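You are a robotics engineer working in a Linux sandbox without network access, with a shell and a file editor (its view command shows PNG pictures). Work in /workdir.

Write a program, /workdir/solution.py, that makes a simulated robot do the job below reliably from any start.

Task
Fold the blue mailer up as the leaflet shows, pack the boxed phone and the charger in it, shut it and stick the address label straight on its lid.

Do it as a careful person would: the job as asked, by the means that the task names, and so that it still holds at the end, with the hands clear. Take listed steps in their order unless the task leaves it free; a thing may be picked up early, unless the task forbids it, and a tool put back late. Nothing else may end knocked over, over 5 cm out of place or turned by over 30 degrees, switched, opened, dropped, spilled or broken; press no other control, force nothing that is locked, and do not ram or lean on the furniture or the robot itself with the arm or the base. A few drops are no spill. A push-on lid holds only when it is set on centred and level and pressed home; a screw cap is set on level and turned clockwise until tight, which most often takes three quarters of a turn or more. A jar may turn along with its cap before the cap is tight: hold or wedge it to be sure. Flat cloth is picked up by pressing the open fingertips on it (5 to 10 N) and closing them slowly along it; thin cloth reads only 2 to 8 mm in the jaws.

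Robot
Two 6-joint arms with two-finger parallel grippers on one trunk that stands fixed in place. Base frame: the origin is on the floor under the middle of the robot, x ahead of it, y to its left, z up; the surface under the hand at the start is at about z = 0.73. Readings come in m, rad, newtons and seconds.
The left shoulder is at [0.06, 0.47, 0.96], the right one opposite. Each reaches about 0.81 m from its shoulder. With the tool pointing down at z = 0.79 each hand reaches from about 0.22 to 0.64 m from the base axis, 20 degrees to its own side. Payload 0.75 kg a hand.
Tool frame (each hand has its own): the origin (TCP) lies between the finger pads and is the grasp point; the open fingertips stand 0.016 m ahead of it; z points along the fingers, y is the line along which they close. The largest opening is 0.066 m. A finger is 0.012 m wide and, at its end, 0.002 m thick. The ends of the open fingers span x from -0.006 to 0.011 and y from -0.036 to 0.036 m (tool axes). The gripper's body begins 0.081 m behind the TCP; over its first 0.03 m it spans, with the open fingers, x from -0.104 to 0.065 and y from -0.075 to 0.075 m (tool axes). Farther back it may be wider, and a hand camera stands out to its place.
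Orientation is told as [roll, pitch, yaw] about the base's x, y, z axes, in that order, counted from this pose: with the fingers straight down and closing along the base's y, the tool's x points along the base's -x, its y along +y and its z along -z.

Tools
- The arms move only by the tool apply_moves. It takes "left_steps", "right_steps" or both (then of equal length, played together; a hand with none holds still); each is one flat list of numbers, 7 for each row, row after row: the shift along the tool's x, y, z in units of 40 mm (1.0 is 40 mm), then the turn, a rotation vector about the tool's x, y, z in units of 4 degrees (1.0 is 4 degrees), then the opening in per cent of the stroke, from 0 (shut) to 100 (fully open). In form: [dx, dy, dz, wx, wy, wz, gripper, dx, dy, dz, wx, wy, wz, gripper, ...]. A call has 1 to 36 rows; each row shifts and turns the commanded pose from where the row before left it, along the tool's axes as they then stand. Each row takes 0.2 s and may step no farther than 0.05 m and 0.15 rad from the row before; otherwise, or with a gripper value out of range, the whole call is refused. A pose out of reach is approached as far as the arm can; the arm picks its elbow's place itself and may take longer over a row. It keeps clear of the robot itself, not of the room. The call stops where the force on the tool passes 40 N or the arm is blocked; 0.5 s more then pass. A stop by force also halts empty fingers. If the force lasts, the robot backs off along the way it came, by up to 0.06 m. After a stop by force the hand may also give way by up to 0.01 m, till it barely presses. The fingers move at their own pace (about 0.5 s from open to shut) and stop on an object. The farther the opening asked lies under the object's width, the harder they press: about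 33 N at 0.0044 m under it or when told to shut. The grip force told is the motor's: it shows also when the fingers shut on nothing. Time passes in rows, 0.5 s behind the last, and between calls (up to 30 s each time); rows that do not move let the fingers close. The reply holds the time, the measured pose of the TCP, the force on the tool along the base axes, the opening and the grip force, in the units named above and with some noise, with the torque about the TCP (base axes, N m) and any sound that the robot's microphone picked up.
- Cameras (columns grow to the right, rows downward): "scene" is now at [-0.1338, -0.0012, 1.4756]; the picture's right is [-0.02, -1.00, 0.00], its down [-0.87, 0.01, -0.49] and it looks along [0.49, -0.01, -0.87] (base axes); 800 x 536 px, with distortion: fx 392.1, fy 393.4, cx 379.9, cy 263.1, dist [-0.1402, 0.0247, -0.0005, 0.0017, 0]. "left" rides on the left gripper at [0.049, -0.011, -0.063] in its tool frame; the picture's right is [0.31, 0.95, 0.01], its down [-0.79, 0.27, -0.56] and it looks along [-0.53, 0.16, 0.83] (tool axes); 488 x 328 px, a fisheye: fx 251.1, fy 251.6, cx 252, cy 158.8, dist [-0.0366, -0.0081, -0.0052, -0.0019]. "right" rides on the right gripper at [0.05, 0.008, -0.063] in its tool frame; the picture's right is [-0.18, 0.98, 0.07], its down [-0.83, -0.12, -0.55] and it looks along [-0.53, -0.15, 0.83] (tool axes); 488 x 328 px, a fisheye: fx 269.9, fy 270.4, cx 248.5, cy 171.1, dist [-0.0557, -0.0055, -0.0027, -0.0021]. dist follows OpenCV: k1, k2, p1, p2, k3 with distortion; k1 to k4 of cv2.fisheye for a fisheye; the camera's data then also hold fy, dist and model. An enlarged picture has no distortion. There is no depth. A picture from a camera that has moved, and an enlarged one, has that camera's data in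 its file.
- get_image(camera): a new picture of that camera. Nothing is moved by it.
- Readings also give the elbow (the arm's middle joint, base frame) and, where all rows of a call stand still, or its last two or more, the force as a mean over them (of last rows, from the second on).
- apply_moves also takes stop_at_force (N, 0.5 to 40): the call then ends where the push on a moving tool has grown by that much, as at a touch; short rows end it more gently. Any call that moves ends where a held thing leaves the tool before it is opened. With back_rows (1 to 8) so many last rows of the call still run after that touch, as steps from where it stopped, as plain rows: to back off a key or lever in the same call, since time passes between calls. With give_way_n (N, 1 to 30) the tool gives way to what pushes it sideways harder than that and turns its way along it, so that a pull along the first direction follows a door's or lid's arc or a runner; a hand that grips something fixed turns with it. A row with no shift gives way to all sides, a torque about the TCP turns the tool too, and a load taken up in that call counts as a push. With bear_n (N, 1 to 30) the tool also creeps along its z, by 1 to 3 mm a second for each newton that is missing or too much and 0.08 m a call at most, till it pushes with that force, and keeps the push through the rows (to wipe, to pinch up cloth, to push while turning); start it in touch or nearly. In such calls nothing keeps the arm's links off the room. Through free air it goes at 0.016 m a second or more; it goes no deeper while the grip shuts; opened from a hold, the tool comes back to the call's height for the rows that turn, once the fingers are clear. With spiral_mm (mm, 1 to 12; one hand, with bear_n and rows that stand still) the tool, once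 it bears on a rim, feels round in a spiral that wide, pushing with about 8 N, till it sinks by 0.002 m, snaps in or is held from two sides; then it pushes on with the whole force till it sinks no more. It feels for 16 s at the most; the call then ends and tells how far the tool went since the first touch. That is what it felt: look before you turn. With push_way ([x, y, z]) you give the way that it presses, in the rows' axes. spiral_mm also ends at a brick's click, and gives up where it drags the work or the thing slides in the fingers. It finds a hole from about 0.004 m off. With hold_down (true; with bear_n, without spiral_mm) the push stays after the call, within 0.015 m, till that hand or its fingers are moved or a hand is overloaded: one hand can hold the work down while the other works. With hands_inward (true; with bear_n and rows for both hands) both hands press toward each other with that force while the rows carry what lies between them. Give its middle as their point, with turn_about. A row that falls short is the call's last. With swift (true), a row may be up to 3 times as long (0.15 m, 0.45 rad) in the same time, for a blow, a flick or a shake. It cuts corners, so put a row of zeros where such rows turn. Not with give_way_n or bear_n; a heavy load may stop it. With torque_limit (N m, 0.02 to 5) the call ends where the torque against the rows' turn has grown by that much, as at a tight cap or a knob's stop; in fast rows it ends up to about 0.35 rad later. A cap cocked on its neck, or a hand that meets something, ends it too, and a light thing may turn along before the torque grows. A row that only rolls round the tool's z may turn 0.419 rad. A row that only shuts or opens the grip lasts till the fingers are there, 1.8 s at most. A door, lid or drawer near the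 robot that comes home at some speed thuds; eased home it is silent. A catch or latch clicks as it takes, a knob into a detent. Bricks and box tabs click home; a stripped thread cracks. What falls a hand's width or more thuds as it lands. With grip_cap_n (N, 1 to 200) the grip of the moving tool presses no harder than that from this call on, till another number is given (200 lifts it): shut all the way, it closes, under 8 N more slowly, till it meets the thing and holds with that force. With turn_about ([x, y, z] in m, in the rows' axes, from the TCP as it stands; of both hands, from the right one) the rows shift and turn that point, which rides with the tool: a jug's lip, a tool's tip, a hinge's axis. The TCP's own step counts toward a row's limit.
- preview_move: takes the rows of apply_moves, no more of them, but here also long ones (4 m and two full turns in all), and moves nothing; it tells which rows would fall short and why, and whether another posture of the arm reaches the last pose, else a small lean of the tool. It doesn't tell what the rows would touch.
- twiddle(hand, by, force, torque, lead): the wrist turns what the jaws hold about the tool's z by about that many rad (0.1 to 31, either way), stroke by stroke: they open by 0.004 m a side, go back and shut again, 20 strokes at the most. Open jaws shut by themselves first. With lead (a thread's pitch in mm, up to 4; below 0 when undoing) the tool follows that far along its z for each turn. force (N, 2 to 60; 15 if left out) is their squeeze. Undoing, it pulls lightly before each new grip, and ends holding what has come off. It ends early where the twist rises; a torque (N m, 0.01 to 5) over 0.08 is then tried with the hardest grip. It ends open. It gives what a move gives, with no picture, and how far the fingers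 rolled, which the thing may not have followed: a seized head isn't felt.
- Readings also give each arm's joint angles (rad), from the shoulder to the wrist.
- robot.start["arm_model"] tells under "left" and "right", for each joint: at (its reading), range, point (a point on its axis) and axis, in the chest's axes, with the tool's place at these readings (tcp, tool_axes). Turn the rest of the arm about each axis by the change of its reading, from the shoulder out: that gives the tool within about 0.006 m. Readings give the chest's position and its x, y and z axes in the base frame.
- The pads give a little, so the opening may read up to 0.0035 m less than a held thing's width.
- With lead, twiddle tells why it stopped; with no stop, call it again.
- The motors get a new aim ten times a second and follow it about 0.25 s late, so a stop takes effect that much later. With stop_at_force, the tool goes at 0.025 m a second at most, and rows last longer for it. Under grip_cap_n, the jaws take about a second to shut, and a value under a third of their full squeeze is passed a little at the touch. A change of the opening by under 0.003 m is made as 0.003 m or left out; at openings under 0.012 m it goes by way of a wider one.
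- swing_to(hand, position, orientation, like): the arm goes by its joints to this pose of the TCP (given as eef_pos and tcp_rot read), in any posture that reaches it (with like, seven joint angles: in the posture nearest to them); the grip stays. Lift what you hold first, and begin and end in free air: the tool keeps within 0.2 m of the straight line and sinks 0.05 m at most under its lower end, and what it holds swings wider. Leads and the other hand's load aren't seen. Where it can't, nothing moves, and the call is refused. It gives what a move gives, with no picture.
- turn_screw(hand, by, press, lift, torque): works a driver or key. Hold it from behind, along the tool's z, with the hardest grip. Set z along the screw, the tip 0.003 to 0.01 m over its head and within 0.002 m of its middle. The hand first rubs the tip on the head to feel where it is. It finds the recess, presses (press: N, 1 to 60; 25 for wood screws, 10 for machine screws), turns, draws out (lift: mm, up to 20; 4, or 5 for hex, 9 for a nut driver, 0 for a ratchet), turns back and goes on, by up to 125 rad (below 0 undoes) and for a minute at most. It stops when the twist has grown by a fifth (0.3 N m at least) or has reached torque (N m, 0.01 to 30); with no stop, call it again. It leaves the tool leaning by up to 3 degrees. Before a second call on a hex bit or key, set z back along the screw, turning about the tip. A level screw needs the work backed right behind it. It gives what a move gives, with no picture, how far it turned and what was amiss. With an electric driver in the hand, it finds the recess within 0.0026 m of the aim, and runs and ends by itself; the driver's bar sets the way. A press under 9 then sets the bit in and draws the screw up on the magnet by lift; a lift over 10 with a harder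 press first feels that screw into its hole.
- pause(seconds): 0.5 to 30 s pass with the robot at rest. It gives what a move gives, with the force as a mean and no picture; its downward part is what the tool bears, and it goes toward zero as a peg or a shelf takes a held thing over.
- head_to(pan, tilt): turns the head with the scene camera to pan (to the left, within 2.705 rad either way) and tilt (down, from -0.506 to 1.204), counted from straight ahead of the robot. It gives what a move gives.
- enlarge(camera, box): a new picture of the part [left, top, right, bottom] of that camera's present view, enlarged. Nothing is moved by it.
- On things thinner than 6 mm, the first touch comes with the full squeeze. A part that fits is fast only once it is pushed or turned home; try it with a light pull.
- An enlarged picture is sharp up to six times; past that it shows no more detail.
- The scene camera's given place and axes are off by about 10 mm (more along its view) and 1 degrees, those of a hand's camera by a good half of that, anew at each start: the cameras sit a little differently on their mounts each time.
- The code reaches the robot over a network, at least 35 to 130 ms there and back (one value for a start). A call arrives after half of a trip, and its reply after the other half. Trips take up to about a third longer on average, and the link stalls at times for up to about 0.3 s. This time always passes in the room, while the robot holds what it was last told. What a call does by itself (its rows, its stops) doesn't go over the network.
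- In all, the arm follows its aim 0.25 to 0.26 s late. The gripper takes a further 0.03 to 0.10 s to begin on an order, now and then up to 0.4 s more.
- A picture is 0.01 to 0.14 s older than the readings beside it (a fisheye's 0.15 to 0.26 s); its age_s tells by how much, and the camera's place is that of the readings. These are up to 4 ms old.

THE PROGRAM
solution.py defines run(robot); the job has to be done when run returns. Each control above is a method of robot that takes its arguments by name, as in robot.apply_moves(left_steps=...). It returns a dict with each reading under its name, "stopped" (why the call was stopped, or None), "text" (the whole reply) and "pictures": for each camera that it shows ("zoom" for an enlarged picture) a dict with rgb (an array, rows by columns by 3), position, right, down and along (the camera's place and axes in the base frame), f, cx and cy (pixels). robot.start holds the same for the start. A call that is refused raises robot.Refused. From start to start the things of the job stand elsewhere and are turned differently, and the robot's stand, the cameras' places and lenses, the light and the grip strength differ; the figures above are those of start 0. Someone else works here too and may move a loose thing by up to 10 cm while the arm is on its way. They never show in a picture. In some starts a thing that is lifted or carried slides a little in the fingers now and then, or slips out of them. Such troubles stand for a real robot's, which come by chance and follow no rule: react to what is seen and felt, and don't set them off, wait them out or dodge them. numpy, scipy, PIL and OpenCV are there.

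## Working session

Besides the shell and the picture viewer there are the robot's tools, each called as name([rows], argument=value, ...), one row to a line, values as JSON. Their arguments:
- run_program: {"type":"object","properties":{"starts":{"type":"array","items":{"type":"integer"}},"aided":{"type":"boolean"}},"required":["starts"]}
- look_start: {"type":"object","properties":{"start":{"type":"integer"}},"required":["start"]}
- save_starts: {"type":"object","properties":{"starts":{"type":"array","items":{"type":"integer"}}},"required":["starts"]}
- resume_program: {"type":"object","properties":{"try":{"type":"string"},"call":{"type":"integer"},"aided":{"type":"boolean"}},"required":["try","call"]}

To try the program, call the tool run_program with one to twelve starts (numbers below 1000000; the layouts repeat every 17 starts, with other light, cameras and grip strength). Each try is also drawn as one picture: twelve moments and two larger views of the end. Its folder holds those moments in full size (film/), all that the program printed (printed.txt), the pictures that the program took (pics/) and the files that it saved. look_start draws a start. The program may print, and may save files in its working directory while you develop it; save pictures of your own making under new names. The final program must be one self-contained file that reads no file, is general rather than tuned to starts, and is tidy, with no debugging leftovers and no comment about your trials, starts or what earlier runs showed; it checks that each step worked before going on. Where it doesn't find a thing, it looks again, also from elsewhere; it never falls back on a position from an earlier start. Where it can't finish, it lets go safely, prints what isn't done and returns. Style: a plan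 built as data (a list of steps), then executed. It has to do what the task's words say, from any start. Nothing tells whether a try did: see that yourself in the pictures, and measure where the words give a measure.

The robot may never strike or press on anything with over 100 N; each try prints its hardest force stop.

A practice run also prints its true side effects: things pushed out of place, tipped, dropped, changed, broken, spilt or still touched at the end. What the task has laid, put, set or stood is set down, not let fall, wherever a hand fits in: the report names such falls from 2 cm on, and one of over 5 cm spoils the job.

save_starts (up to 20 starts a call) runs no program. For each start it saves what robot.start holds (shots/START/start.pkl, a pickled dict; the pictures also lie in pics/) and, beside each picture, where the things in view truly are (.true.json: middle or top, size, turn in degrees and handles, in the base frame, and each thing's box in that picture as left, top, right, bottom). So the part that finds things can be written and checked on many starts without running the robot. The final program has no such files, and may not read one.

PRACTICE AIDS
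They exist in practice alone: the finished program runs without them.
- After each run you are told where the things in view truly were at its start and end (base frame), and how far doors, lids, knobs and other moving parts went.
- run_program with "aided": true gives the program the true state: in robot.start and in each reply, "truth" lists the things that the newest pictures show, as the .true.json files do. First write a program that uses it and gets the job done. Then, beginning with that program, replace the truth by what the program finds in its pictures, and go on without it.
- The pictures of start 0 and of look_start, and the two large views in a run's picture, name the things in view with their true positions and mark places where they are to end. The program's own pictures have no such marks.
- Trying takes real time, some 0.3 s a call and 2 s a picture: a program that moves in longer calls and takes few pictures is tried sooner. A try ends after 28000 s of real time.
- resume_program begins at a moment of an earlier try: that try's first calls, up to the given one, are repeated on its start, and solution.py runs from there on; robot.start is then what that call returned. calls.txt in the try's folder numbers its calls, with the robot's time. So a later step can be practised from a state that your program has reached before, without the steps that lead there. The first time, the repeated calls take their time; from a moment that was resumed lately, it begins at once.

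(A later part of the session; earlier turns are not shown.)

```bash
cd /workdir; cat src/a_base.py src/b_arms.py
```

```text
"""Fold the blue mailer, pack the boxed phone and the charger in it, shut it and stick the label on its lid.

Poses are 4 x 4 matrices in metres. Places on the mailer are written in millimetres and degrees in its own frame:
the origin is under the middle of its floor, X points to the lid, Y to the left and Z up.
"""
import copy
import re
from collections import namedtuple
from itertools import product

import cv2
import numpy as np
from scipy import ndimage
from scipy.optimize import least_squares
from scipy.spatial.transform import Rotation

HANDS = ("left", "right")
SIDE = {"left": 1.0, "right": -1.0}
OTHER = {"left": "right", "right": "left"}
DOWN = np.diag([-1.0, 1.0, -1.0])
EX, EY, EZ = np.eye(3)
TIP = 0.016
STROKE = 0.066


class Trouble(Exception):
    """A step can't go on as planned."""


# Geometry

def mm(*values):
    return np.array(values, float) / 1000


def unit(v):
    v = np.asarray(v, float)
    return v / np.linalg.norm(v)


def wrap(angle):
    return (angle + np.pi) % (2 * np.pi) - np.pi


def rotv(v):
    return cv2.Rodrigues(np.asarray(v, float))[0]


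def turn(axis, degrees):
    return rotv(unit(axis) * np.radians(degrees))


def logv(R):
    return Rotation.from_matrix(R).as_rotvec()


def pose(R=np.eye(3), p=(0, 0, 0)):
    T = np.eye(4)
    T[:3, :3], T[:3, 3] = R, p
    return T


def inv(T):
    return pose(T[:3, :3].T, -T[:3, :3].T @ T[:3, 3])


def apply(T, points):
    return np.asarray(points, float) @ T[:3, :3].T + T[:3, 3]


def twist(x):
    return pose(rotv(x[3:6]), x[:3])


def blend(A, B, s):
    return pose(A[:3, :3] @ rotv(s * logv(A[:3, :3].T @ B[:3, :3])), A[:3, 3] + s * (B[:3, 3] - A[:3, 3]))


def about(axis, angle):
    """The rotation about a unit axis, for one angle (rad) or an array of them."""
    K, angle = np.cross(np.eye(3), axis), np.asarray(angle)[..., None, None]
    return np.eye(3) + np.sin(angle) * K + (1 - np.cos(angle)) * (K @ K)


def rot_y(angle):
    return about(EY, angle)


def rot_z(angle):
    return about(EZ, angle)


def flat_pose(x, y, z, yaw):
    return pose(rot_z(yaw), (x, y, z))


def yaw_of(T):
    return np.arctan2(T[1, 0], T[0, 0])


def lean(azimuth, tilt, spin):
    """Tool axes of a hand that leans by tilt toward azimuth; spin is where its camera's side points when upright."""
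    a = np.radians(azimuth)
    return turn((-np.sin(a), np.cos(a), 0), tilt) @ turn(EZ, spin + 180) @ DOWN


def tilted(back, out, spin):
    return lean(np.degrees(np.arctan2(out, back)), np.hypot(back, out), spin)


def attitude(T):
    """The hand's lean, as a level rotation vector, and its spin."""
    axis = np.cross(-EZ, T[:3, 2])
    tilt = axis / (np.linalg.norm(axis) + 1e-12) * np.arccos(np.clip(-T[2, 2], -1, 1))
    return np.array([*tilt[:2], yaw_of(rotv(-tilt) @ T[:3, :3] @ DOWN)])


def span(start, end, step):
    """Evenly spaced values from start to end, no farther apart than step."""
    return np.linspace(start, end, 2 + int(abs(end - start) / step))


# The arms

UPPER = np.array([0.0596, 0.0, 0.3])
FORE, HAND_LENGTH = 0.3, 0.1997
LIMITS = np.array([[-3.05, 3.05], [-1.81, 1.22], [0.3, 3.1], [-3.05, 3.05], [0.2, 2.19], [-3.05, 3.05]])


def shoulder(hand):
    return np.array([0.06, 0.47 * SIDE[hand], 0.96])


def forward(hand, q):
    """Pose of the TCP, and each joint's point and axis."""
    s = SIDE[hand]
    R1 = rot_z(-s * q[0])
    R2 = R1 @ rot_y(q[1])
    R3 = R2 @ rot_y(q[2])
    R4 = R3 @ rot_z(-s * q[3])
    R5 = R4 @ rot_y(q[4])
    R6 = R5 @ rot_z(-s * q[5])
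    base = shoulder(hand)
    elbow = base + R2 @ UPPER
    wrist = elbow + R3[:, 2] * FORE
    points = np.array([base, base, elbow, wrist, wrist, wrist])
    axes = np.array([-s * EZ, R1[:, 1], R1[:, 1], -s * R3[:, 2], R4[:, 1], -s * R5[:, 2]])
    return pose(R6, wrist + R6[:, 2] * HAND_LENGTH), points, axes


def inverse(hand, T):
    """Joint angles for one or many TCP poses; a pose out of reach gives a straight elbow."""
    s = SIDE[hand]
    x, y, z = np.moveaxis(T[..., :3, 3] - T[..., :3, 2] * HAND_LENGTH - shoulder(hand), -1, 0)
    a, bend = np.linalg.norm(UPPER), np.arctan2(UPPER[0], UPPER[2])
    d = np.clip(np.sqrt(x * x + y * y + z * z), 0.02, a + FORE - 1e-6)
    azimuth = np.arctan2(y, x)
    q1 = np.arctan2(np.hypot(x, y), z) - np.arccos((a * a + d * d - FORE ** 2) / (2 * a * d)) - bend
    q2 = np.pi - np.arccos((a * a + FORE ** 2 - d * d) / (2 * a * FORE)) + bend
    M = rot_y(-q1 - q2) @ rot_z(-azimuth) @ T[..., :3, :3]
    return np.stack([-s * azimuth, q1, q2, -s * np.arctan2(M[..., 1, 2], M[..., 0, 2]),
                     np.arccos(np.clip(M[..., 2, 2], -1, 1)), -s * np.arctan2(M[..., 2, 1], -M[..., 2, 0])], -1)


def read_pose(reply, hand):
    return pose(Rotation.from_euler("xyz", reply[hand + "_tcp_rot"]).as_matrix() @ DOWN, reply[hand + "_eef_pos"])


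def read_joints(reply, hand):
    return np.delete(reply[hand + "_joint angles"], 2)


def cuboid(xs, ys, zs):
    return mm(*product(xs, ys, zs))


def hand_parts(hand, opening):
    """The corners of the fingers, rail, cameras and motor, in the tool's frame."""
    y = 500 * opening
    finger = np.stack([cuboid((-28, 28), (y, y + 22), (-44,)), cuboid((-4, 8), (y, y + 2), (16,))], 1).reshape(8, 3)
    root = cuboid((-28, 28), (y, y + 22), (-81, -44))
    return np.array([finger, finger * [1, -1, 1], root, root * [1, -1, 1], cuboid((-24, 24), (-75, 75), (-105, -81)),
                     cuboid((38, 70), (-30 * SIDE[hand], 0), (-86, -58)), cuboid((-104, -35), (-22, 22), (-125, -85)),
                     cuboid((-33, 33), (-35, 35), (-220, -81))])


def wireframe(parts, count=9):
    """Points along the edges of solids that are given by their eight corners."""
    a, b = np.array([(i, i | bit) for i in range(8) for bit in (1, 2, 4) if not i & bit]).T
    return np.linspace(parts[..., a, :], parts[..., b, :], count).reshape(-1, 3)


def gravity_load(hand, q):
    T, points, axes = forward(hand, q)
    load = np.zeros(6)
    for mass, centre, n in ((0.8, 0.4 * points[1] + 0.6 * points[2], 2), (0.9, 0.4 * points[2] + 0.6 * points[3], 3),
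                            (0.8, points[3] + 0.08 * T[:3, 2], 6)):
        arm = centre - points[:n]
        load[:n] += 9.81 * mass * (arm[:, 0] * axes[:n, 1] - arm[:, 1] * axes[:n, 0])
    return load


class Aim:
    """A true pose of the TCP, and the force (base axes) that the hand is to exert at a point of the tool."""

    def __init__(self, T, force=(0, 0, 0), at=(0, 0, TIP), opening=None):
        self.T, self.force, self.at, self.opening = T, np.array(force, float), np.array(at, float), opening

    def toward(self, other, s, change):
        mixed = attitude(self.T) + s * change
        R = rotv([*mixed[:2], 0]) @ rot_z(mixed[2]) @ DOWN
        point = (1 - s) * apply(self.T, other.at) + s * apply(other.T, other.at)
        opening = self.opening if other.opening is None else (1 - s) * self.opening + s * other.opening
        return Aim(pose(R, point - R @ other.at), (1 - s) * self.force + s * other.force, other.at, opening)


def turn_between(hand, A, B):
    """The change of attitude that leads from pose A to pose B within the range of the wrist."""
    change = attitude(B) - attitude(A)
    roll = SIDE[hand] * (inverse(hand, B)[5] - inverse(hand, A)[5])
    change[2] = roll + wrap(change[2] - roll)
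    return change


class Arm:
    """What is known of one arm: its command, the errors of its encoders and camera, and its lag."""

    LAG = np.array([[0.7, -3, 0, -1.2], [-1, -9.3, 3.2, -1.4], [-2.2, -5.5, 2.3, -1],
                    [-0.8, -3.5, 6, -1.2], [-1, -5.5, -2, -2], [1, -4, 0, 0]]) / 1000
    LAG_SPREAD = np.array([[1, 1.5, 0.01, 0.01], [3, 4, 0.6, 0.5], [3, 3, 0.8, 0.6],
                           [1.5, 2, 3, 1], [1.5, 2, 3, 1], [1.5, 2, 0.01, 0.01]]) / 1000

    STIFFNESS = np.array([160.0, 190.0, 400.0, 64.0, 128.0, 20.0])

    def __init__(self, hand):
        self.hand = hand
        self.strain = np.zeros(6)
        self.offsets = np.zeros(6)
        self.mount = np.zeros(6)
        self.way = np.zeros(6)
        self.lag = self.LAG.copy()
        self.lags_seen = []
        self.opening = STROKE
        self.command = self.goal = self.q = None
        self.adrift = True

    def lag_terms(self, q, way):
        load = gravity_load(self.hand, q)
        return np.column_stack([np.ones(6), way, load, way * np.abs(load - 0.8 * self.strain * self.STIFFNESS)])

    def learn_lag(self, reply):
        q = inverse(self.hand, read_pose(reply, self.hand))
        asked = inverse(self.hand, self.command)
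        if q[4] < 0.3:
            return
        self.lags_seen.append((self.lag_terms(self.q, self.way), q - asked))
        terms, seen = (np.array(x) for x in zip(*self.lags_seen))
        for j in range(6):
            weight = (np.abs(terms[:, j, 1]) > 0.99) / 0.003
            A = np.vstack([terms[:, j] * weight[:, None], np.diag(1 / self.LAG_SPREAD[j])])
            b = np.concatenate([seen[:, j] * weight, self.LAG[j] / self.LAG_SPREAD[j]])
            self.lag[j] = np.linalg.lstsq(A, b, rcond=None)[0]

    def reaches(self, T):
        q = inverse(self.hand, T) - self.offsets
        return ((LIMITS[:, 0] < q) & (q < LIMITS[:, 1])).all()

    def command_for(self, goal):
        """Advance to this aim and give the pose that has to be commanded for it."""
        q = inverse(self.hand, goal.T)
        _, points, axes = forward(self.hand, q)
        strain = (np.cross(apply(goal.T, goal.at) - points, goal.force) * axes).sum(1) / self.STIFFNESS
        self.way = np.clip(self.way + (q + strain - self.q - self.strain) / 0.002, -1, 1)
        self.q, self.goal, self.strain = q, goal, strain
        return forward(self.hand, q + strain - self.offsets - (self.lag_terms(q, self.way) * self.lag).sum(1))[0]


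class Body:
    """Moves the hands along true poses and takes pictures with true camera poses."""

    def __init__(self, robot):
        self.robot = robot
        self.reply = robot.start
        self.arms = {hand: Arm(hand) for hand in HANDS}
        self.head_error = np.zeros(6)
        self.clicks = 0

    def call(self, name, **arguments):
        try:
            self.reply = getattr(self.robot, name)(**arguments)
        except self.robot.Refused as refusal:
            for hand in HANDS:
                self.resync(hand)
            raise Trouble(str(refusal)) from refusal
        self.clicks += "click" in (self.reply.get("heard") or "")
        return self.reply

    def joints(self, hand):
        coarse = read_joints(self.reply, hand)
        fine = inverse(hand, read_pose(self.reply, hand))
        return fine if np.abs(fine - coarse).max() < 0.01 else coarse

    def where(self, hand):
        return forward(hand, self.joints(hand) + self.arms[hand].offsets)[0]

    def resync(self, hand):
        """Take up a hand's state after a stop; its command is known only roughly until its next swing."""
        arm = self.arms[hand]
        arm.q, arm.way, arm.strain = self.joints(hand) + arm.offsets, np.zeros(6), np.zeros(6)
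        arm.command, arm.adrift = arm.command_for(Aim(self.where(hand))), True

    def swing(self, hand, T):
        arm = self.arms[hand]
        arm.q = self.joints(hand) + arm.offsets
        arm.command, arm.adrift = arm.command_for(Aim(T)), False
        self.call("swing_to", hand=hand, position=arm.command[:3, 3].tolist(), like=np.insert(arm.q, 2, 0).tolist(),
                  orientation=Rotation.from_matrix(arm.command[:3, :3] @ DOWN).as_euler("xyz").tolist())

    def waypoints(self, paths, step, rest):
        """The aims of all moving hands for each row."""
        starts = [Aim(a.goal.T, a.goal.force, opening=a.opening) for a in map(self.arms.get, paths)]
        for i in range(max(map(len, paths.values())) + rest):
            ends = [path[min(i, len(path) - 1)] for path in paths.values()]
            turns = [turn_between(hand, A.T, B.T) for hand, A, B in zip(paths, starts, ends)]
            n = 1 + int(max(max(np.linalg.norm(apply(B.T, B.at) - apply(A.T, B.at)) / step,
                                np.linalg.norm(change) / min(0.135, 0.03 + 8 * step),
                                np.linalg.norm(B.force - A.force) / 6) for A, B, change in zip(starts, ends, turns)))
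            paces = np.array([0.5] + [1] * (n - 1) + [0.5, 0.2] if n > 1 and step > 0.01 else [1] * n)
            for s in np.cumsum(paces) / paces.sum():
                aims = [A.toward(B, s, change) for A, B, change in zip(starts, ends, turns)]
                yield aims
            starts = aims

    def move(self, paths, step=0.03, grip=None, rest=0, carrying=False, **options):
        """Follow the aims of one or both hands."""
        arms = [self.arms[hand] for hand in paths]
        for hand, opening in (grip or {}).items():
            self.arms[hand].opening = opening
        todo = list(self.waypoints(paths, step, rest))
        for aims in todo:
            for hand, aim in zip(paths, aims):
                if not self.arms[hand].reaches(aim.T):
                    raise Trouble(f"the {hand} hand can't reach {np.round(aim.T[:3, 3], 3)} {inverse(hand, aim.T)}")
        while todo:
            rows, counts = {arm.hand + "_steps": [] for arm in arms}, []
            for count, aims in enumerate(todo, 1):
                old = [arm.command for arm in arms]
                new = [arm.command_for(aim) for arm, aim in zip(arms, aims)]
                parts = 1 + int(max(max(np.linalg.norm(B[:3, 3] - A[:3, 3]) / 0.049,
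                                        np.linalg.norm(logv(A[:3, :3].T @ B[:3, :3])) / 0.149)
                                    for A, B in zip(old, new)))
                for arm, aim, A, B in zip(arms, aims, old, new):
                    arm.opening = np.clip(aim.opening, 0, STROKE)
                    for part in range(1, parts + 1):
                        D = inv(arm.command) @ blend(A, B, part / parts)
                        arm.command = blend(A, B, part / parts)
                        rows[arm.hand + "_steps"] += [*D[:3, 3] / 0.04, *np.degrees(logv(D[:3, :3])) / 4,
                                                      100 * arm.opening / STROKE]
                counts += [count] * parts
                if len(counts) > 33:
                    break
            stopped = self.call("apply_moves", **rows, **options)["stopped"]
            if stopped:
                for hand in HANDS:
                    self.resync(hand)
                if carrying or "held thing left" not in stopped:
                    raise Trouble(stopped.split(";")[0])
                row = re.search(r"row (\d+)", stopped)
                counts = counts[:int(row[1])] if row else counts
            todo = todo[counts[-1]:]

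    def look(self, camera, box=None):
        if box is None:
            view = View(self.robot.get_image(camera=camera)["pictures"][camera])
        else:
            view = View(self.robot.enlarge(camera=camera, box=[int(v) for v in box])["pictures"]["zoom"])
        view.camera, view.told = camera, view.T
        if camera in HANDS:
            view.q, view.told = self.joints(camera), inv(read_pose(self.reply, camera)) @ view.T
        view.T = self.camera_pose(view)
        return view

    def camera_pose(self, view):
        if view.camera == "scene":
            return view.told @ twist(self.head_error)
        arm = self.arms[view.camera]
        return forward(view.camera, view.q + arm.offsets)[0] @ view.told @ twist(arm.mount)
```

```bash
cd /workdir; cat src/c_cam.py src/d_blank.py src/e_panels.py src/g_things.py
```

```text
# The cameras

class View:
    """One picture with its lens; T is the camera's pose (right, down, along)."""

    def __init__(self, picture):
        self.rgb = np.asarray(picture["rgb"], np.float32)
        axes = np.column_stack([picture[k] for k in ("right", "down", "along")])
        self.T = pose(Rotation.from_matrix(axes).as_matrix(), picture["position"])
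        self.f = np.array([picture["f"], picture.get("fy") or picture["f"]], float)
        self.c = np.array([picture["cx"], picture["cy"]], float)
        self.fisheye = picture.get("model") == "fisheye"
        self.k = np.zeros(5) if picture.get("dist") is None else np.asarray(picture["dist"], float)
        self.size = np.array(self.rgb.shape[1::-1])

    def project(self, points, T=None):
        P = apply(inv(self.T if T is None else T), points)
        k = self.k
        if self.fisheye:
            r = np.hypot(P[..., 0], P[..., 1]) + 1e-12
            t = np.minimum(np.arctan2(r, P[..., 2]), 1.3)
            scale = t * (1 + t ** 2 * (k[0] + t ** 2 * (k[1] + t ** 2 * (k[2] + t ** 2 * k[3])))) / r
            return P[..., :2] * (scale * np.where(t < 1.3, 1, 3))[..., None] * self.f + self.c
        x, y = np.moveaxis(P[..., :2] / np.maximum(P[..., 2:], 1e-3), -1, 0)
        r2 = np.minimum(x * x + y * y, 2.5)
        g = 1 + r2 * (k[0] + r2 * (k[1] + r2 * k[4]))
        return np.stack([x * g + 2 * k[2] * x * y + k[3] * (r2 + 2 * x * x),
                         y * g + 2 * k[3] * x * y + k[2] * (r2 + 2 * y * y)], -1) * self.f + self.c

    def rays(self, pixels):
        """Unit rays in the camera's own axes."""
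        K = np.array([[self.f[0], 0, self.c[0]], [0, self.f[1], self.c[1]], [0, 0, 1]])
        pixels = np.asarray(pixels, float).reshape(-1, 1, 2)
        if self.fisheye:
            flat = cv2.fisheye.undistortPoints(pixels, K, self.k)
        else:
            flat = cv2.undistortPointsIter(pixels, K, self.k, None, None, (cv2.TERM_CRITERIA_COUNT, 20, 0))
        rays = np.column_stack([flat[:, 0], np.ones(len(flat))])
        return rays / np.linalg.norm(rays, axis=1, keepdims=True)

    def on_plane(self, pixels, z, T=None):
        T = self.T if T is None else T
        rays = self.rays(pixels) @ T[:3, :3].T
        return T[:3, 3] + rays * ((z - T[2, 3]) / np.minimum(rays[:, 2:], -0.02))

    def inside(self, pixels, margin=3):
        return ((pixels >= margin) & (pixels <= self.size - 1 - margin)).all(-1)


def sample(image, pixels):
    pixels = np.asarray(pixels, np.float32)
    return cv2.remap(image, pixels[..., 0], pixels[..., 1], cv2.INTER_LINEAR, borderMode=cv2.BORDER_REPLICATE)


def blueness(rgb):
    return np.minimum(rgb[..., 2] - 0.5 * (rgb[..., 0] + rgb[..., 1]), 3.0 * (rgb[..., 2] - rgb[..., 1]))


def blue_mask(rgb):
    rgb = cv2.GaussianBlur(rgb, (0, 0), 1.0)
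    return blueness(rgb) > 0.24 * rgb[..., 2] + 6


# The flat blank, which also serves to calibrate the arms and cameras

CARD = 0.003
HALF_OUTLINE = np.array([
    (-99, 0), (-100.5, 5.5), (-104.5, 9.5), (-110, 11), (-110, 90), (-108.3, 90), (-106.8, 112.3), (-92.1, 136.8),
    (-58, 136.8), (-54.7, 133), (-54.7, 91), (-53, 91), (-53, 152.3), (-49.2, 152.3), (-49, 159), (-45.9, 215.1),
    (-11, 215.1), (11, 215.1), (45.9, 215.1), (49, 159), (49.2, 152.3), (53, 152.3), (53, 91), (54.7, 91), (54.7, 133),
    (58, 136.8), (92.1, 136.8), (106.8, 112.3), (108.3, 90), (110, 90), (110, 82.5), (111.5, 82.5), (115.3, 94.6),
    (121.4, 105.4), (131.2, 115.3), (142.5, 124.3), (155.5, 131.8), (185.5, 131.8), (203.2, 82.9), (209.5, 82.9),
    (209.5, 77.7), (241.5, 77.7), (249.6, 75.5), (256.4, 70.6), (261, 63.5), (262.6, 56), (262.6, 0)]) / 1000
OUTLINE = np.vstack([HALF_OUTLINE, HALF_OUTLINE[-2:0:-1] * [1, -1]])


def outline_samples():
    points, along = [], []
    for a, b in zip(OUTLINE, np.roll(OUTLINE, -1, 0)):
        length, (x, y) = np.linalg.norm(b - a), np.abs(a + b) / 2
        if length < 0.006 or x < 0.002 or (0.052 < x < 0.056 and y < 0.125):
            continue
        n = max(1, int((length - 0.003) / 0.004))
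        for s in 0.0015 + (np.arange(n) + 0.5) / n * (length - 0.003):
            points.append([*a + (b - a) * s / length, CARD])
            along.append([*(b - a) / length, 0])
    return np.array(points), np.array(along), np.cross(EZ, along)


RIM, RIM_ALONG, RIM_OUT = outline_samples()


def outline_distance_map():
    filled = cv2.fillPoly(np.zeros((1000, 1000), np.uint8), [np.round(OUTLINE * 1000 + 500).astype(np.int32)], 1)
    filled = cv2.morphologyEx(filled, cv2.MORPH_CLOSE, np.ones((3, 3), np.uint8))
    return (ndimage.distance_transform_edt(1 - filled) - ndimage.distance_transform_edt(filled)) / 1000


OUTLINE_DISTANCE = outline_distance_map()


def find_blank(view, z):
    """Rough pose of the flat blank from the blue in a picture, and the share of it that was seen."""
    cell, half = 0.004, 75
    xs, ys = np.arange(-0.25, 1.05, cell), np.arange(-0.8, 0.8, cell)
    pixels = view.project(np.stack([*np.meshgrid(xs, ys), np.full((len(ys), len(xs)), z)], -1))
    blue = sample(blue_mask(view.rgb).astype(np.float32), pixels) * view.inside(pixels)
    best = (-1, None)
    for yaw in np.radians(np.arange(-180, 180, 3)):
        corners = np.round(OUTLINE @ rot_z(yaw)[:2, :2].T / cell + half).astype(np.int32)
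        shape = cv2.fillPoly(np.zeros((2 * half + 1,) * 2, np.float32), [corners], 1)
        scores = cv2.matchTemplate(blue, 2 * shape - cv2.dilate(shape, np.ones((9, 9))), cv2.TM_CCORR) / shape.sum()
        _, score, _, (i, j) = cv2.minMaxLoc(scores)
        if score > best[0]:
            best = (score, flat_pose(xs[i + half], ys[j + half], z, yaw))
    return best[1], best[0]


def rim_edges(view, T, reach):
    """Where the blank's rim really shows near where a camera at T (in the blank's frame) should see it."""
    at = view.project(RIM, T)
    tangent = view.project(RIM + 1e-4 * RIM_ALONG, T) - at
    normal = tangent[:, ::-1] * [-1, 1] / (np.linalg.norm(tangent, axis=1, keepdims=True) + 1e-12)
    normal *= np.sign((normal * (view.project(RIM + 1e-4 * RIM_OUT, T) - at)).sum(1, keepdims=True))
    steps = np.arange(-reach - 4, reach + 4.01, 0.5)
    colours = sample(view.rgb, at[:, None] + steps[:, None] * normal[:, None])
    blue = blueness(colours)
    fall = -ndimage.gaussian_filter1d(blue, 2, axis=1, order=1)
    i, k = np.arange(len(at)), fall[:, 8:-8].argmax(1) + 8
    a, b, c = fall[i, k - 1], fall[i, k], fall[i, k + 1]
    shift = steps[k] + 0.5 * np.clip(0.5 * (a - c) / (a - 2 * b + c - 1e-9), -1, 1)
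    good = (view.inside(at, 8) & (blue[i, k - 6] > 0.2 * colours[i, k - 6, 2] + 6) & (b >= np.maximum(a, c))
            & (blue[i, k + 7] < 0.5 * blue[i, k - 6]) & (colours[i, k + 8, 0] > 1.3 * colours[i, k - 6, 0] + 10))
    return RIM[good], (at + normal * shift[:, None])[good], normal[good]


def edge_errors(view, T, edges):
    points, pixels, normals = edges
    return ((view.project(points, T) - pixels) * normals).sum(1)


def match_blank(view, blank):
    """The blank's rim as this picture shows it, or None if it doesn't show enough of it."""
    T = inv(blank) @ view.T
    mask = cv2.morphologyEx(blue_mask(view.rgb).astype(np.uint8), cv2.MORPH_CLOSE, np.ones((3, 3), np.uint8))
    contours = [c[:, 0] for c in cv2.findContours(mask, cv2.RETR_EXTERNAL, cv2.CHAIN_APPROX_NONE)[0]
                if cv2.contourArea(c) > 1500]
    if not contours:
        return None
    pixels = np.vstack(contours)[::3]
    beside = cv2.dilate(view.rgb[..., 0], np.ones((9, 9), np.uint8))[pixels[:, 1], pixels[:, 0]]
    pixels = pixels[view.inside(pixels) & (beside > 1.4 * np.median(view.rgb[..., 0][mask > 0]) + 15)]
    if len(pixels) < 40:
        return None
    rays = view.rays(pixels)
    scale = [0.01] * 3 + [0.05] * 3

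    def off_outline(x):
        C = T @ twist(x)
        way = rays @ C[:3, :3].T
        far = (CARD - C[2, 3]) / np.minimum(way[:, 2], -0.05)
        hits = (C[:3, 3] + way * far[:, None]) * 1000 + 500
        off = ndimage.map_coordinates(OUTLINE_DISTANCE, [hits[:, 1], hits[:, 0]], order=1, mode="nearest")
        return np.concatenate([off / far * view.f[0] * np.sqrt(np.abs(way[:, 2])), x[:3] / 0.003, x[3:] / 0.02])

    x = np.zeros(6)
    for tolerance in (25, 10, 3, 1):
        x = least_squares(off_outline, x, loss="cauchy", f_scale=tolerance, x_scale=scale, max_nfev=25).x
    T = T @ twist(x)
    for reach in (5, 3, 2):
        edges = rim_edges(view, T, reach)
        if len(edges[0]) < 40:
            return None
        fit = least_squares(lambda x: edge_errors(view, T @ twist(x), edges), np.zeros(6), loss="cauchy",
                            f_scale=0.6, x_scale=scale, max_nfev=25)
        T = T @ twist(fit.x)
    good = np.abs(fit.fun) < 1.2
    return tuple(part[good] for part in edges) if good.mean() > 0.75 else None


def calibrate(body, sightings, blank):
    """Fit the encoders' offsets, the cameras' seats and the blank's pose to all pictures of the blank."""
    spread = np.concatenate([np.radians([0.7, 0.5, 0.6, 2.5, 1.5, 1.5]), [0.005] * 3, np.radians([0.5] * 3)] * 2
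                            + [[0.008] * 3, np.radians([0.8] * 3)])

    def take(x):
        for i, hand in enumerate(HANDS):
            body.arms[hand].offsets, body.arms[hand].mount = x[12 * i:12 * i + 6], x[12 * i + 6:12 * i + 12]
        body.head_error = x[24:30]
        return flat_pose(*x[30:])

    def errors(x):
        back = inv(take(x))
        return np.concatenate([edge_errors(view, back @ body.camera_pose(view), edges) / 2
                               for view, edges in sightings] + [x[:30] / spread])

    now = np.concatenate([part for arm in body.arms.values() for part in (arm.offsets, arm.mount)]
                         + [body.head_error, blank[:3, 3], [yaw_of(blank)]])
    fit = least_squares(errors, now, x_scale=0.01, max_nfev=15)
    return take(fit.x), 2 * np.median(np.abs(fit.fun[:-30]))


# The mailer as panels on creases

def both_halves(*half):
    return [*half, *((x, -y) for x, y in half[::-1])]


def panel_table():
    """Each panel's parent, a point and the direction of its crease, and its corners, all in the flat blank."""
    table = {
        "floor": (None, (0, 0), EX, both_halves((-51.5, 93.4), (51.5, 93.4))),
        "front": ("floor", (-51.5, 0), EY, both_halves((-99, 0), (-102.2, 7.8), (-110, 11), (-110, 90), (-51.5, 90))[1:]),
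        "back": ("floor", (51.5, 0), -EY, both_halves((51.5, 90), (110, 90))),
        "lid": ("back", (110.4, 0), -EY, both_halves((110.4, 82.5), (209.5, 82.5))),
        "flap": ("lid", (209.5, 0), -EY, both_halves((209.5, 77.7), (241.5, 77.7), (249.6, 75.5), (256.4, 70.6),
                                                     (261, 63.5), (262.6, 56)))}
    ear = [(54.7, 90), (54.7, 133), (58, 136.8), (92.1, 136.8), (106.8, 112.3), (108.3, 90)]
    for side, s in SIDE.items():
        for name, parent, y, corners in (
                ("front ear", "front", 90, [(-x, y) for x, y in ear[::-1]]), ("back ear", "back", 90, ear),
                ("outer", "floor", 93.4, [(-53, 93.4), (-53, 152.3), (53, 152.3), (53, 93.4)]),
                ("top", side + " outer", 152.3, [(-49.2, 152.3), (-49, 159), (49, 159), (49.2, 152.3)]),
                ("inner", side + " top", 159, [(-49, 159), (-45.9, 215.1), (45.9, 215.1), (49, 159)]),
                ("wing", "lid", 82, [(111.5, 82), (115.3, 94.6), (121.4, 105.4), (131.2, 115.3), (142.5, 124.3),
                                     (155.5, 131.8), (185.5, 131.8), (203.5, 82)])):
            table[f"{side} {name}"] = (parent, (0, s * y), s * EX, [(x, s * y) for x, y in corners][::int(s)])
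    return {name: (parent, mm(*pivot, 1.5), axis, mm(*corners)) for name, (parent, pivot, axis, corners) in table.items()}


PANELS = panel_table()


def crease_angle(name, angles):
    """The angle given for an inner wall is that of its whole roll, which it shares with the wall's top."""
    side, _, part = name.partition(" ")
    if part not in ("top", "inner"):
        return angles.get(name, 0)
    roll = angles.get(side + " inner", 0)
    return min(0.75 * roll, 90) if part == "top" else max(0.25 * roll, roll - 90)


def panel_pose(name, angles):
    """Carries points of the flat blank to where they are with the creases at these angles (degrees)."""
    parent, pivot, axis, _ = PANELS[name]
    if parent is None:
        return np.eye(4)
    R = rotv(axis * np.radians(crease_angle(name, angles)))
    return panel_pose(parent, angles) @ pose(R, pivot - R @ pivot)


def slab(name, angles):
    """The corners of a panel's outer and inner face."""
    corners = PANELS[name][3]
    return apply(panel_pose(name, angles), [np.column_stack([corners, [z] * len(corners)]) for z in (0, CARD)])


def spot(panel, angles, point):
    """Where a point of the flat blank lies now (mm), and the normal of its panel's inner face."""
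    T = panel_pose(panel, angles)
    return 1000 * apply(T, mm(*point)), T[:3, 2]


FINGER = np.array([(2 + x * (6 + 0.36 * up), y * (2 + 0.33 * up), -up)
                   for up in range(0, 61, 2) for x in (-1, 0, 1) for y in (0, 1)])


def touching(panel, angles, place, axes, fingers=(-1, 1)):
    """As spot, for a fingertip over a place on a panel's outer face when the finger just touches that face."""
    points = np.vstack([FINGER * [1, f, 1] for f in fingers]) @ axes.T @ panel_pose(panel, angles)[:3, :3] + [*place, 0]
    corners = np.float32(1000 * PANELS[panel][3])
    depth = max([z for x, y, z in points if cv2.pointPolygonTest(corners, (x, y), False) > 0], default=0)
    return spot(panel, angles, (*place, -depth))


# The phone, the charger and the label's feeder

PHONE, CHARGER, LABEL = "boxed phone", "charger", "address label"
FEEDER_HEIGHT = 0.0755


class Block(namedtuple("Block", "T size")):
    """An upright cuboid; T is the pose of the middle of its top, with x along its length."""

    def clearance(self, points):
        inside = apply(inv(self.T), points)
        return np.maximum((np.abs(inside[..., :2]) - self.size[:2] / 2).max(-1), inside[..., 2])

    def points(self):
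        return apply(self.T, wireframe(cuboid((-500, 500), (-500, 500), (-1000, 0)) * self.size))


def feeder_of(label):
    return Block(label.T @ pose(p=mm(45, 0, 0)), mm(118, 120, 75))


PLATFORM = Block(pose(p=(-0.31, 0, 0.833)), np.array([1.0, 2.0, 0.1]))
BACKDROP = Block(pose(p=(1.09, 0, 1.1)), np.array([1.0, 2.0, 0.4]))
```

```bash
cd /workdir; sed -n 1,330p src/h_job.py
```

```text
# The job

MIRROR = np.diag([1.0, -1.0, 1.0, 1.0])
LID_TOP = 60.5


class Hands:
    """Simple moves at the mailer. They are written for the left hand and mirrored for the right one."""

    def __init__(self, body):
        self.body = body
        self.box = None
        self.angles = {name: 0.0 for name in PANELS}
        self.things = {}
        self.grips = {}
        self.spins = {hand: 150 for hand in HANDS}

    def at(self, hand, tip, axes, opening=0, finger=0, force=(0, 0, 0), on=np.eye(4), frame=None):
        """An aim for one fingertip (finger is 1 or -1), or for the middle between the two."""
        frame = self.box if frame is None else frame
        point = mm(2, finger * opening / 2, 16)
        T, force = on @ pose(axes, mm(*tip) - axes @ point), np.array(force, float)
        if hand == "right":
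            T, point, force = MIRROR @ T @ MIRROR, point * [1, -1, 1], force * [1, -1, 1]
        return Aim(frame @ T, frame[:3, :3] @ force, point, opening / 1000)

    def play(self, paths, step=30, **options):
        self.body.move(paths, step=step / 1000, **options)

    def go(self, hand, *aims, **options):
        self.play({hand: aims}, **options)

    def wait(self, seconds):
        self.body.call("pause", seconds=seconds)

    def gripped(self, hand, what, low=1, high=4):
        width = 1000 * self.body.reply[hand + "_grip_width"]
        if not low <= width <= high:
            raise Trouble(f"the {hand} hand has no hold on the {what}")
        return width

    def let_go(self, hand, way=(0, 0, 60)):
        T = self.body.arms[hand].goal.T
        self.go(hand, Aim(T), Aim(pose(p=self.box[:3, :3] @ (mm(*way) * [1, SIDE[hand], 1])) @ T), step=20)

    def release(self, hand, opening=20):
        """Unload the hand, open it and draw it back along its fingers."""
        T = self.body.arms[hand].goal.T
        self.grips.pop(hand, None)
        self.go(hand, Aim(T), Aim(T, opening=opening / 1000), rest=2, step=5, grip_cap_n=200)
        self.go(hand, Aim(T @ pose(p=mm(0, 0, -70))), step=20)

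    def rest_aim(self, hand):
        return self.at(hand, (-20, 215, 135), lean(80, 15, self.spins[hand]), 20)

    def park(self, **spins):
        """Bring the named hands to rest beside the mailer, then give them these spins."""
        for hand in spins.keys() & self.grips.keys():
            self.release(hand)
        paths = {hand: [self.rest_aim(hand)] for hand in spins}
        self.spins.update(spins)
        paths = {hand: path + [self.rest_aim(hand)] for hand, path in paths.items()
                 if not np.allclose(self.rest_aim(hand).T, self.body.arms[hand].goal.T, atol=0.03)}
        if paths:
            self.play(paths)
        for hand in spins:
            if self.body.arms[hand].adrift:
                self.body.swing(hand, self.rest_aim(hand).T)

    def park_free_hands(self):
        self.park(**{hand: self.spins[hand] for hand in HANDS if hand not in self.grips})

    def hold_down(self, hand, x, y, axes, force=20, opening=0):
        def tips(z, force=0):
            return self.at(hand, (x, y, z), axes, opening, force=(0, 0, -force))

        self.go(hand, tips(75), tips(9))
        self.go(hand, tips(3), tips(2, force), step=4)

    def hold_front(self, hand):
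        def jaws(z, opening, force=0):
            return self.at(hand, (-52, 45 + 0.33 * z, z), lean(90, 18, 270), opening, force=(0, 0, -force))

        self.park(**{hand: 240})
        self.go(hand, jaws(85, 40), jaws(22, 26), step=20)
        self.go(hand, jaws(22, 8), jaws(22, 0), jaws(22, 0), jaws(22, 0), jaws(22, 0, 14), step=5)
        self.grips[hand] = "front"
        self.gripped(hand, "front wall")

    def on_side(self, hand, z, opening=0, force=0, roll=0):
        return self.at(hand, (-5 - 0.16 * z, 90, z), tilted(-12.5, roll, 0), opening, force=(0, 0, -force))

    def hold_side(self, hand):
        """Hold the mailer by its finished side wall, else by the two ears with the back wall upright."""
        def ears(z, opening, force=0):
            return self.at(hand, (11 - 0.1 * z, 89.5, z), tilted(-26, 0, 0), opening, force=(0, 0, -force))

        if self.grips.get(hand) == "side":
            return
        if self.angles[hand + " inner"] > 170:
            self.park(**{hand: 0})
            self.go(hand, self.on_side(hand, 85, 30), self.on_side(hand, 20, 26), step=20)
            self.go(hand, *[self.on_side(hand, 20)] * 4, self.on_side(hand, 20, 0, 10))
            self.gripped(hand, "side wall", 6, 11)
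        else:
            other = OTHER[hand]
            self.park(left=0, right=0)
            self.go(hand, ears(85, 40), ears(10, 40), step=20)
            self.go(hand, ears(4, 40, 12), step=4)
            self.pinch_wing(other)
            self.go(other, *[self.on_wing(other, 0, back, 2) for back in span(self.angles["back"], 90, 12)], step=8)
            self.angles.update(back=90, front=90, lid=0)
            self.go(hand, ears(6, 40), ears(6, 20), *[ears(6, 0)] * 4, ears(6, 0, 10))
            self.release(other)
            self.gripped(hand, "ears")
        self.grips[hand] = "side"

    def on_wing(self, hand, wing, back, lid, opening=0, off=0):
        return self.at(hand, (176, 110 + off, 1.5), lean(90, 90, 0), opening,
                       on=panel_pose("left wing", {"left wing": wing, "back": back, "lid": lid}))

    def pinch_wing(self, hand):
        """Take the lid's wing from the side; near the table the hand comes from above to keep its rail clear."""
        back, lid, wing = self.angles["back"], self.angles["lid"], self.angles[hand + " wing"]
        slope = np.interp(back, [15, 36, 60, 75], [40, 25, 10, 0])
        place = spot("left wing", {"back": back, "lid": lid, "left wing": wing}, (176, 108, 1.5))[0]
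        axes = panel_pose("left wing", {"back": back, "lid": lid, "left wing": slope})[:3, :3] @ lean(90, 90, 0)
        self.go(hand, self.at(hand, (90, 200, 125), lean(65, 25, 0), 44), self.at(hand, place - 55 * axes[:, 2], axes, 44))
        self.go(hand, self.at(hand, place, axes, 44), step=15)
        self.go(hand, self.on_wing(hand, slope, back, lid), rest=3, step=3)
        self.gripped(hand, "wing")

    def on_flap(self, hand, lid, flap, opening=0, off=0, force=0):
        return self.at(hand, (242.5 + 0.14 * off, 57 + off, 1.5), turn(EZ, -8) @ lean(90, 90, 0), opening,
                       force=(0, 0, -force), on=panel_pose("flap", {"back": 90, "lid": lid, "flap": flap}))

    def hold_flap(self, hand):
        if self.grips.get(hand) == "flap":
            return
        now = self.angles["lid"], self.angles["flap"]
        opening = 18 if self.angles[hand + " wing"] > 45 else 36
        self.park(**{hand: 240 - 0.8 * now[1]})
        self.go(hand, self.at(hand, (30, 185, 180), lean(75, 50, self.spins[hand]), opening),
                self.on_flap(hand, *now, opening, 55), self.on_flap(hand, *now, opening), step=20)
        self.go(hand, self.on_flap(hand, *now), rest=3)
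        self.grips[hand] = "flap"
        self.gripped(hand, "tuck flap")

    def bend(self, hand, lid, flap, force=0):
        """With the tuck flap in the hand, bring the lid and the flap to these angles."""
        now = np.array([self.angles["lid"], self.angles["flap"]])
        way = np.linspace(now, (lid, flap), 2 + int(np.abs(now - (lid, flap)).max() / 20))
        self.angles.update(lid=lid, flap=flap)
        self.go(hand, *[self.on_flap(hand, *angles, force=force) for angles in way[1:]], step=12)

    def move_mailer(self, goal):
        """Carry the mailer along the table by a wall, or drag it by its two flat sides."""
        def tips(hand, z, force=0):
            return self.at(hand, (20, 125, z), lean(90, 5, 90), force=(0, 0, -force))

        def moved(hand, push):
            aim = self.body.arms[hand].goal
            T = goal @ inv(self.box) @ aim.T
            force = push * (unit(T[:3, 3] - aim.T[:3, 3]) - 2 * EZ)
            return [Aim(aim.T, force, aim.at), Aim(T, force, aim.at), Aim(T, aim.force, aim.at)]

        if self.angles["front"] > 70:
            self.park(right=self.spins["right"])
            (self.hold_side if self.angles["left inner"] > 170 else self.hold_front)("left")
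            self.go("left", *moved("left", 0), step=8)
            self.box = goal
            if self.angles["left inner"] < 170 or self.angles["right inner"] > 170:
                self.release("left", 24)
        else:
            self.park(left=90, right=90)
            self.play({hand: [tips(hand, 80), tips(hand, 9)] for hand in HANDS})
            self.play({hand: [tips(hand, 3), tips(hand, 2, 10)] for hand in HANDS}, step=4)
            self.play({hand: moved(hand, 5) for hand in HANDS}, step=8)
            self.box = goal
            self.play({hand: [tips(hand, 3), tips(hand, 80)] for hand in HANDS}, step=20)


class Folder(Hands):
    """The folds. Card springs back by about half, so each one is bent well past square and held there."""

    # For each angle of an ear: the hand's lean backward and outward, its spin and its opening.
    EAR_HAND = {"back": np.array([(0, -2, 26, 265, 62), (20, -4, 26, 262, 57), (40, -5, 24, 255, 50),
                                  (60, -7, 20, 250, 38), (80, -14, 13, 246, 22), (100, -17, 8, 240, 8),
                                  (120, -21, 3, 238, 0), (140, -25, 2, 236, 0), (160, -29, 2, 238, 0)]),
                "front": np.array([(0, -3, 12, 240, 0), (90, -11, 10, 240, 0), (160, -3, 12, 240, 0)])}

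    def prise(self, edge, azimuth, sway, spin, top, gap):
        """Pin the card behind a crease with one finger, and tip the panel's edge up with the other."""
        out = turn(EZ, azimuth)[:, 0]
        crease, pin = np.cross(out, EZ), np.array([*edge, 0.0]) - (66 - gap) * out
        axes = turn(crease, -3) @ lean(azimuth + 90, sway, spin)

        def jaws(angle, z, force=0, width=66):
            aim = self.at("left", pin + z * EZ, turn(crease, angle) @ axes, width, -np.sign(axes[:, 1] @ out),
                          (0, 0, -force))
            aim.opening = STROKE if width == 66 else 0
            return aim

        self.go("left", jaws(0, 70), jaws(0, 9))
        self.go("left", jaws(0, 3), jaws(0, 2, 14), step=4)
        self.go("left", jaws(0, 2, 14, 63 - gap), grip={"left": 0}, grip_cap_n=7, rest=5)
        self.go("left", jaws(0, 2, 14, 63 - gap), jaws(top, 2, 14, 63 - gap), step=5, grip_cap_n=13)
        self.go("left", jaws(top, 3, 0, self.gripped("left", "card's edge", 42, 64)), step=5)
        self.go("left", jaws(top, 10), jaws(top, 20), grip={"left": STROKE}, step=10, grip_cap_n=200)
        self.go("left", jaws(0, 70))

    def prise_wing(self):
        self.park(left=0, right=240)
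        self.go("left", self.at("left", (120, 140, 100), lean(180, 15, 0), 66))
        self.prise((166, 131.8), 90, 30, 0, 28, 5)

    def prise_front(self):
        self.park(left=240, right=240)
        self.prise((-110, 40), 180, -10, 270, 37, 3.5)

    def raise_back(self):
        """Scoop up the lifted wing and swing the lid and the back wall up by it."""
        def scoop(y, z, opening=36):
            return self.at("left", (176, y, z), lean(90, 45, 0), opening, -1)

        self.park(left=0, right=240)
        self.hold_down("right", -10, 55, lean(90, 15, 250))
        if self.angles["back"] > 12:
            self.pinch_wing("left")
        else:
            self.go("left", scoop(150, 60), scoop(142, 9))
            self.go("left", scoop(136, 3), scoop(120, 3), step=8)
            self.go("left", scoop(104, 16, 30), self.on_wing("left", 40, 0, 0), step=6, rest=3)
            self.gripped("left", "wing")
        self.swing_back(75, 6)
        self.let_go("right", (-20, 30, 60))
        self.park(right=240)
        self.swing_back(102, 6)
        self.swing_back(52, 0)
        self.release("left", 40)

    def swing_back(self, back, lid):
        way = span(self.angles["back"], back, 15)[1:]
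        wings = np.interp(way, [15, 30, 45, 75, 90, 142], [40, 35, 20, 0, 0, -18])
        self.angles.update({"back": back, "left wing": wings[-1]})
        self.go("left", *[self.on_wing("left", wing, angle, lid) for wing, angle in zip(wings, way)], step=12)

    def fold_front(self):
        def finger(angle, push=1):
            axes = turn(EY, -3) @ lean(90, np.interp(angle, [30, 100], [10, 25]), 270)
            place, normal = spot("front", {"front": angle}, (-110 if angle < 90 and push else -95, 42, 0))
            force = 8 * normal
            if angle < 90 and push:
                place, force = place - 15 * EZ, 6 * normal + [3 * normal[2], 0, -2 * normal[0] * normal[2]]
            return self.at("left", place, axes, np.interp(angle, [35, 95], [66, 30]) if push else 30, 1, push * force)

        start = self.angles["front"]
        x, y, z = spot("front", self.angles, (-110, 42, 0))[0]
        upright = turn(EY, -3) @ lean(90, 10, 270)
        self.park(left=240, right=240)
        self.hold_down("right", 32, 12, lean(90, 30, 270), 20, 28)
        self.go("left", self.at("left", (x - 6, y, z + 50), upright, 66, 1),
                self.at("left", (x - 6, y, z + 12), upright, 66, 1))
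        self.go("left", self.at("left", (x - 5, y, max(3, z - 15)), upright, 66, 1), step=10)
        self.angles["front"] = 140
        self.go("left", *map(finger, span(max(20, start), 144, 14)), step=6)
        self.wait(14)
        self.angles["front"] = 85
        self.go("left", *[finger(angle, 0) for angle in (125, 105, 85, 75)], step=10)
        self.let_go("left", (0, 30, 60))
        self.let_go("right", (0, 35, 70))

    def fold_back(self):
        self.park(left=0, right=240)
        self.hold_down("right", -22, 55, lean(90, 15, 250))
        self.pinch_wing("left")
        self.swing_back(83, 6)
        self.let_go("right", (-10, 30, 80))
        self.park(right=240)
        self.swing_back(146, 8)
        self.wait(18)
        self.swing_back(86, 2)
        self.release("left", 40)

    def fold_ear(self, hand, wall, peak):
        def finger(angle, force=3, off=0, up=0):
            *attitude, opening = (np.interp(angle, table[:, 0], column) for column in table.T[1:])
            axes = tilted(*attitude)
            outer = np.sign(axes[0, 1])
            place, normal = touching(ear, {wall: self.angles[wall], ear: angle},
                                     (88 if wall == "back" else -88, np.interp(angle, [20, 60], [127, 124])),
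                                     axes, [outer] if opening > 1 else [-1, 1])
            return self.at(hand, place - off * normal - up * axes[:, 2], axes, opening, outer, force * normal)

        ear, table, start = f"left {wall} ear", self.EAR_HAND[wall], self.angles[f"{hand} {wall} ear"]
        self.go(hand, finger(start, 0, 10, 50), finger(start, 0, 10), step=20)
        self.go(hand, *map(finger, span(start + 15, peak, 20)), step=8)
        self.wait(5)
        self.angles[f"{hand} {wall} ear"] = 90
        self.go(hand, finger(145, 0), finger(120, 0), finger(98, 0), finger(98, 0, 8, 45), step=12)
        self.park(**{hand: 240})

    def fold_back_ear(self, hand):
        """The other hand stands on the floor, and its rail props the lid."""
        def prop(z, force=0, axes=tilted(-13, 10, 262)):
            return self.at(other, (-3 - 0.1 * z, 48 + 0.28 * z, z), axes, force=(0, 0, -force))

        other = OTHER[hand]
        self.park(left=240, right=240)
        self.go(other, self.at(other, (-30, 100, 100), tilted(-13, 10, 262)), prop(80), prop(9), step=20)
        self.go(other, prop(3), prop(2, 20), step=4)
        self.angles["back"] = min(70, self.angles["back"] + 3)
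        self.go(other, prop(2, 20, tilted(0, 16, 280)), step=6)
        self.fold_ear(hand, "back", 164)
        self.go(other, prop(2, 20), prop(3), prop(80), step=15)

    def fold_front_ear(self, hand):
        self.park(**{hand: 240})
        self.hold_front(OTHER[hand])
        self.angles["front"] = 90
        self.fold_ear(hand, "front", 157)
        self.release(OTHER[hand])

    def crease_side(self, hand):
        """Hold the outer wall down and tip the mailer over it."""
        def tipped(angle, force):
            R = turn(EX, -SIDE[hand] * angle)
            T = self.box @ pose(R, crease - R @ crease) @ inv(self.box) @ hold.T
```

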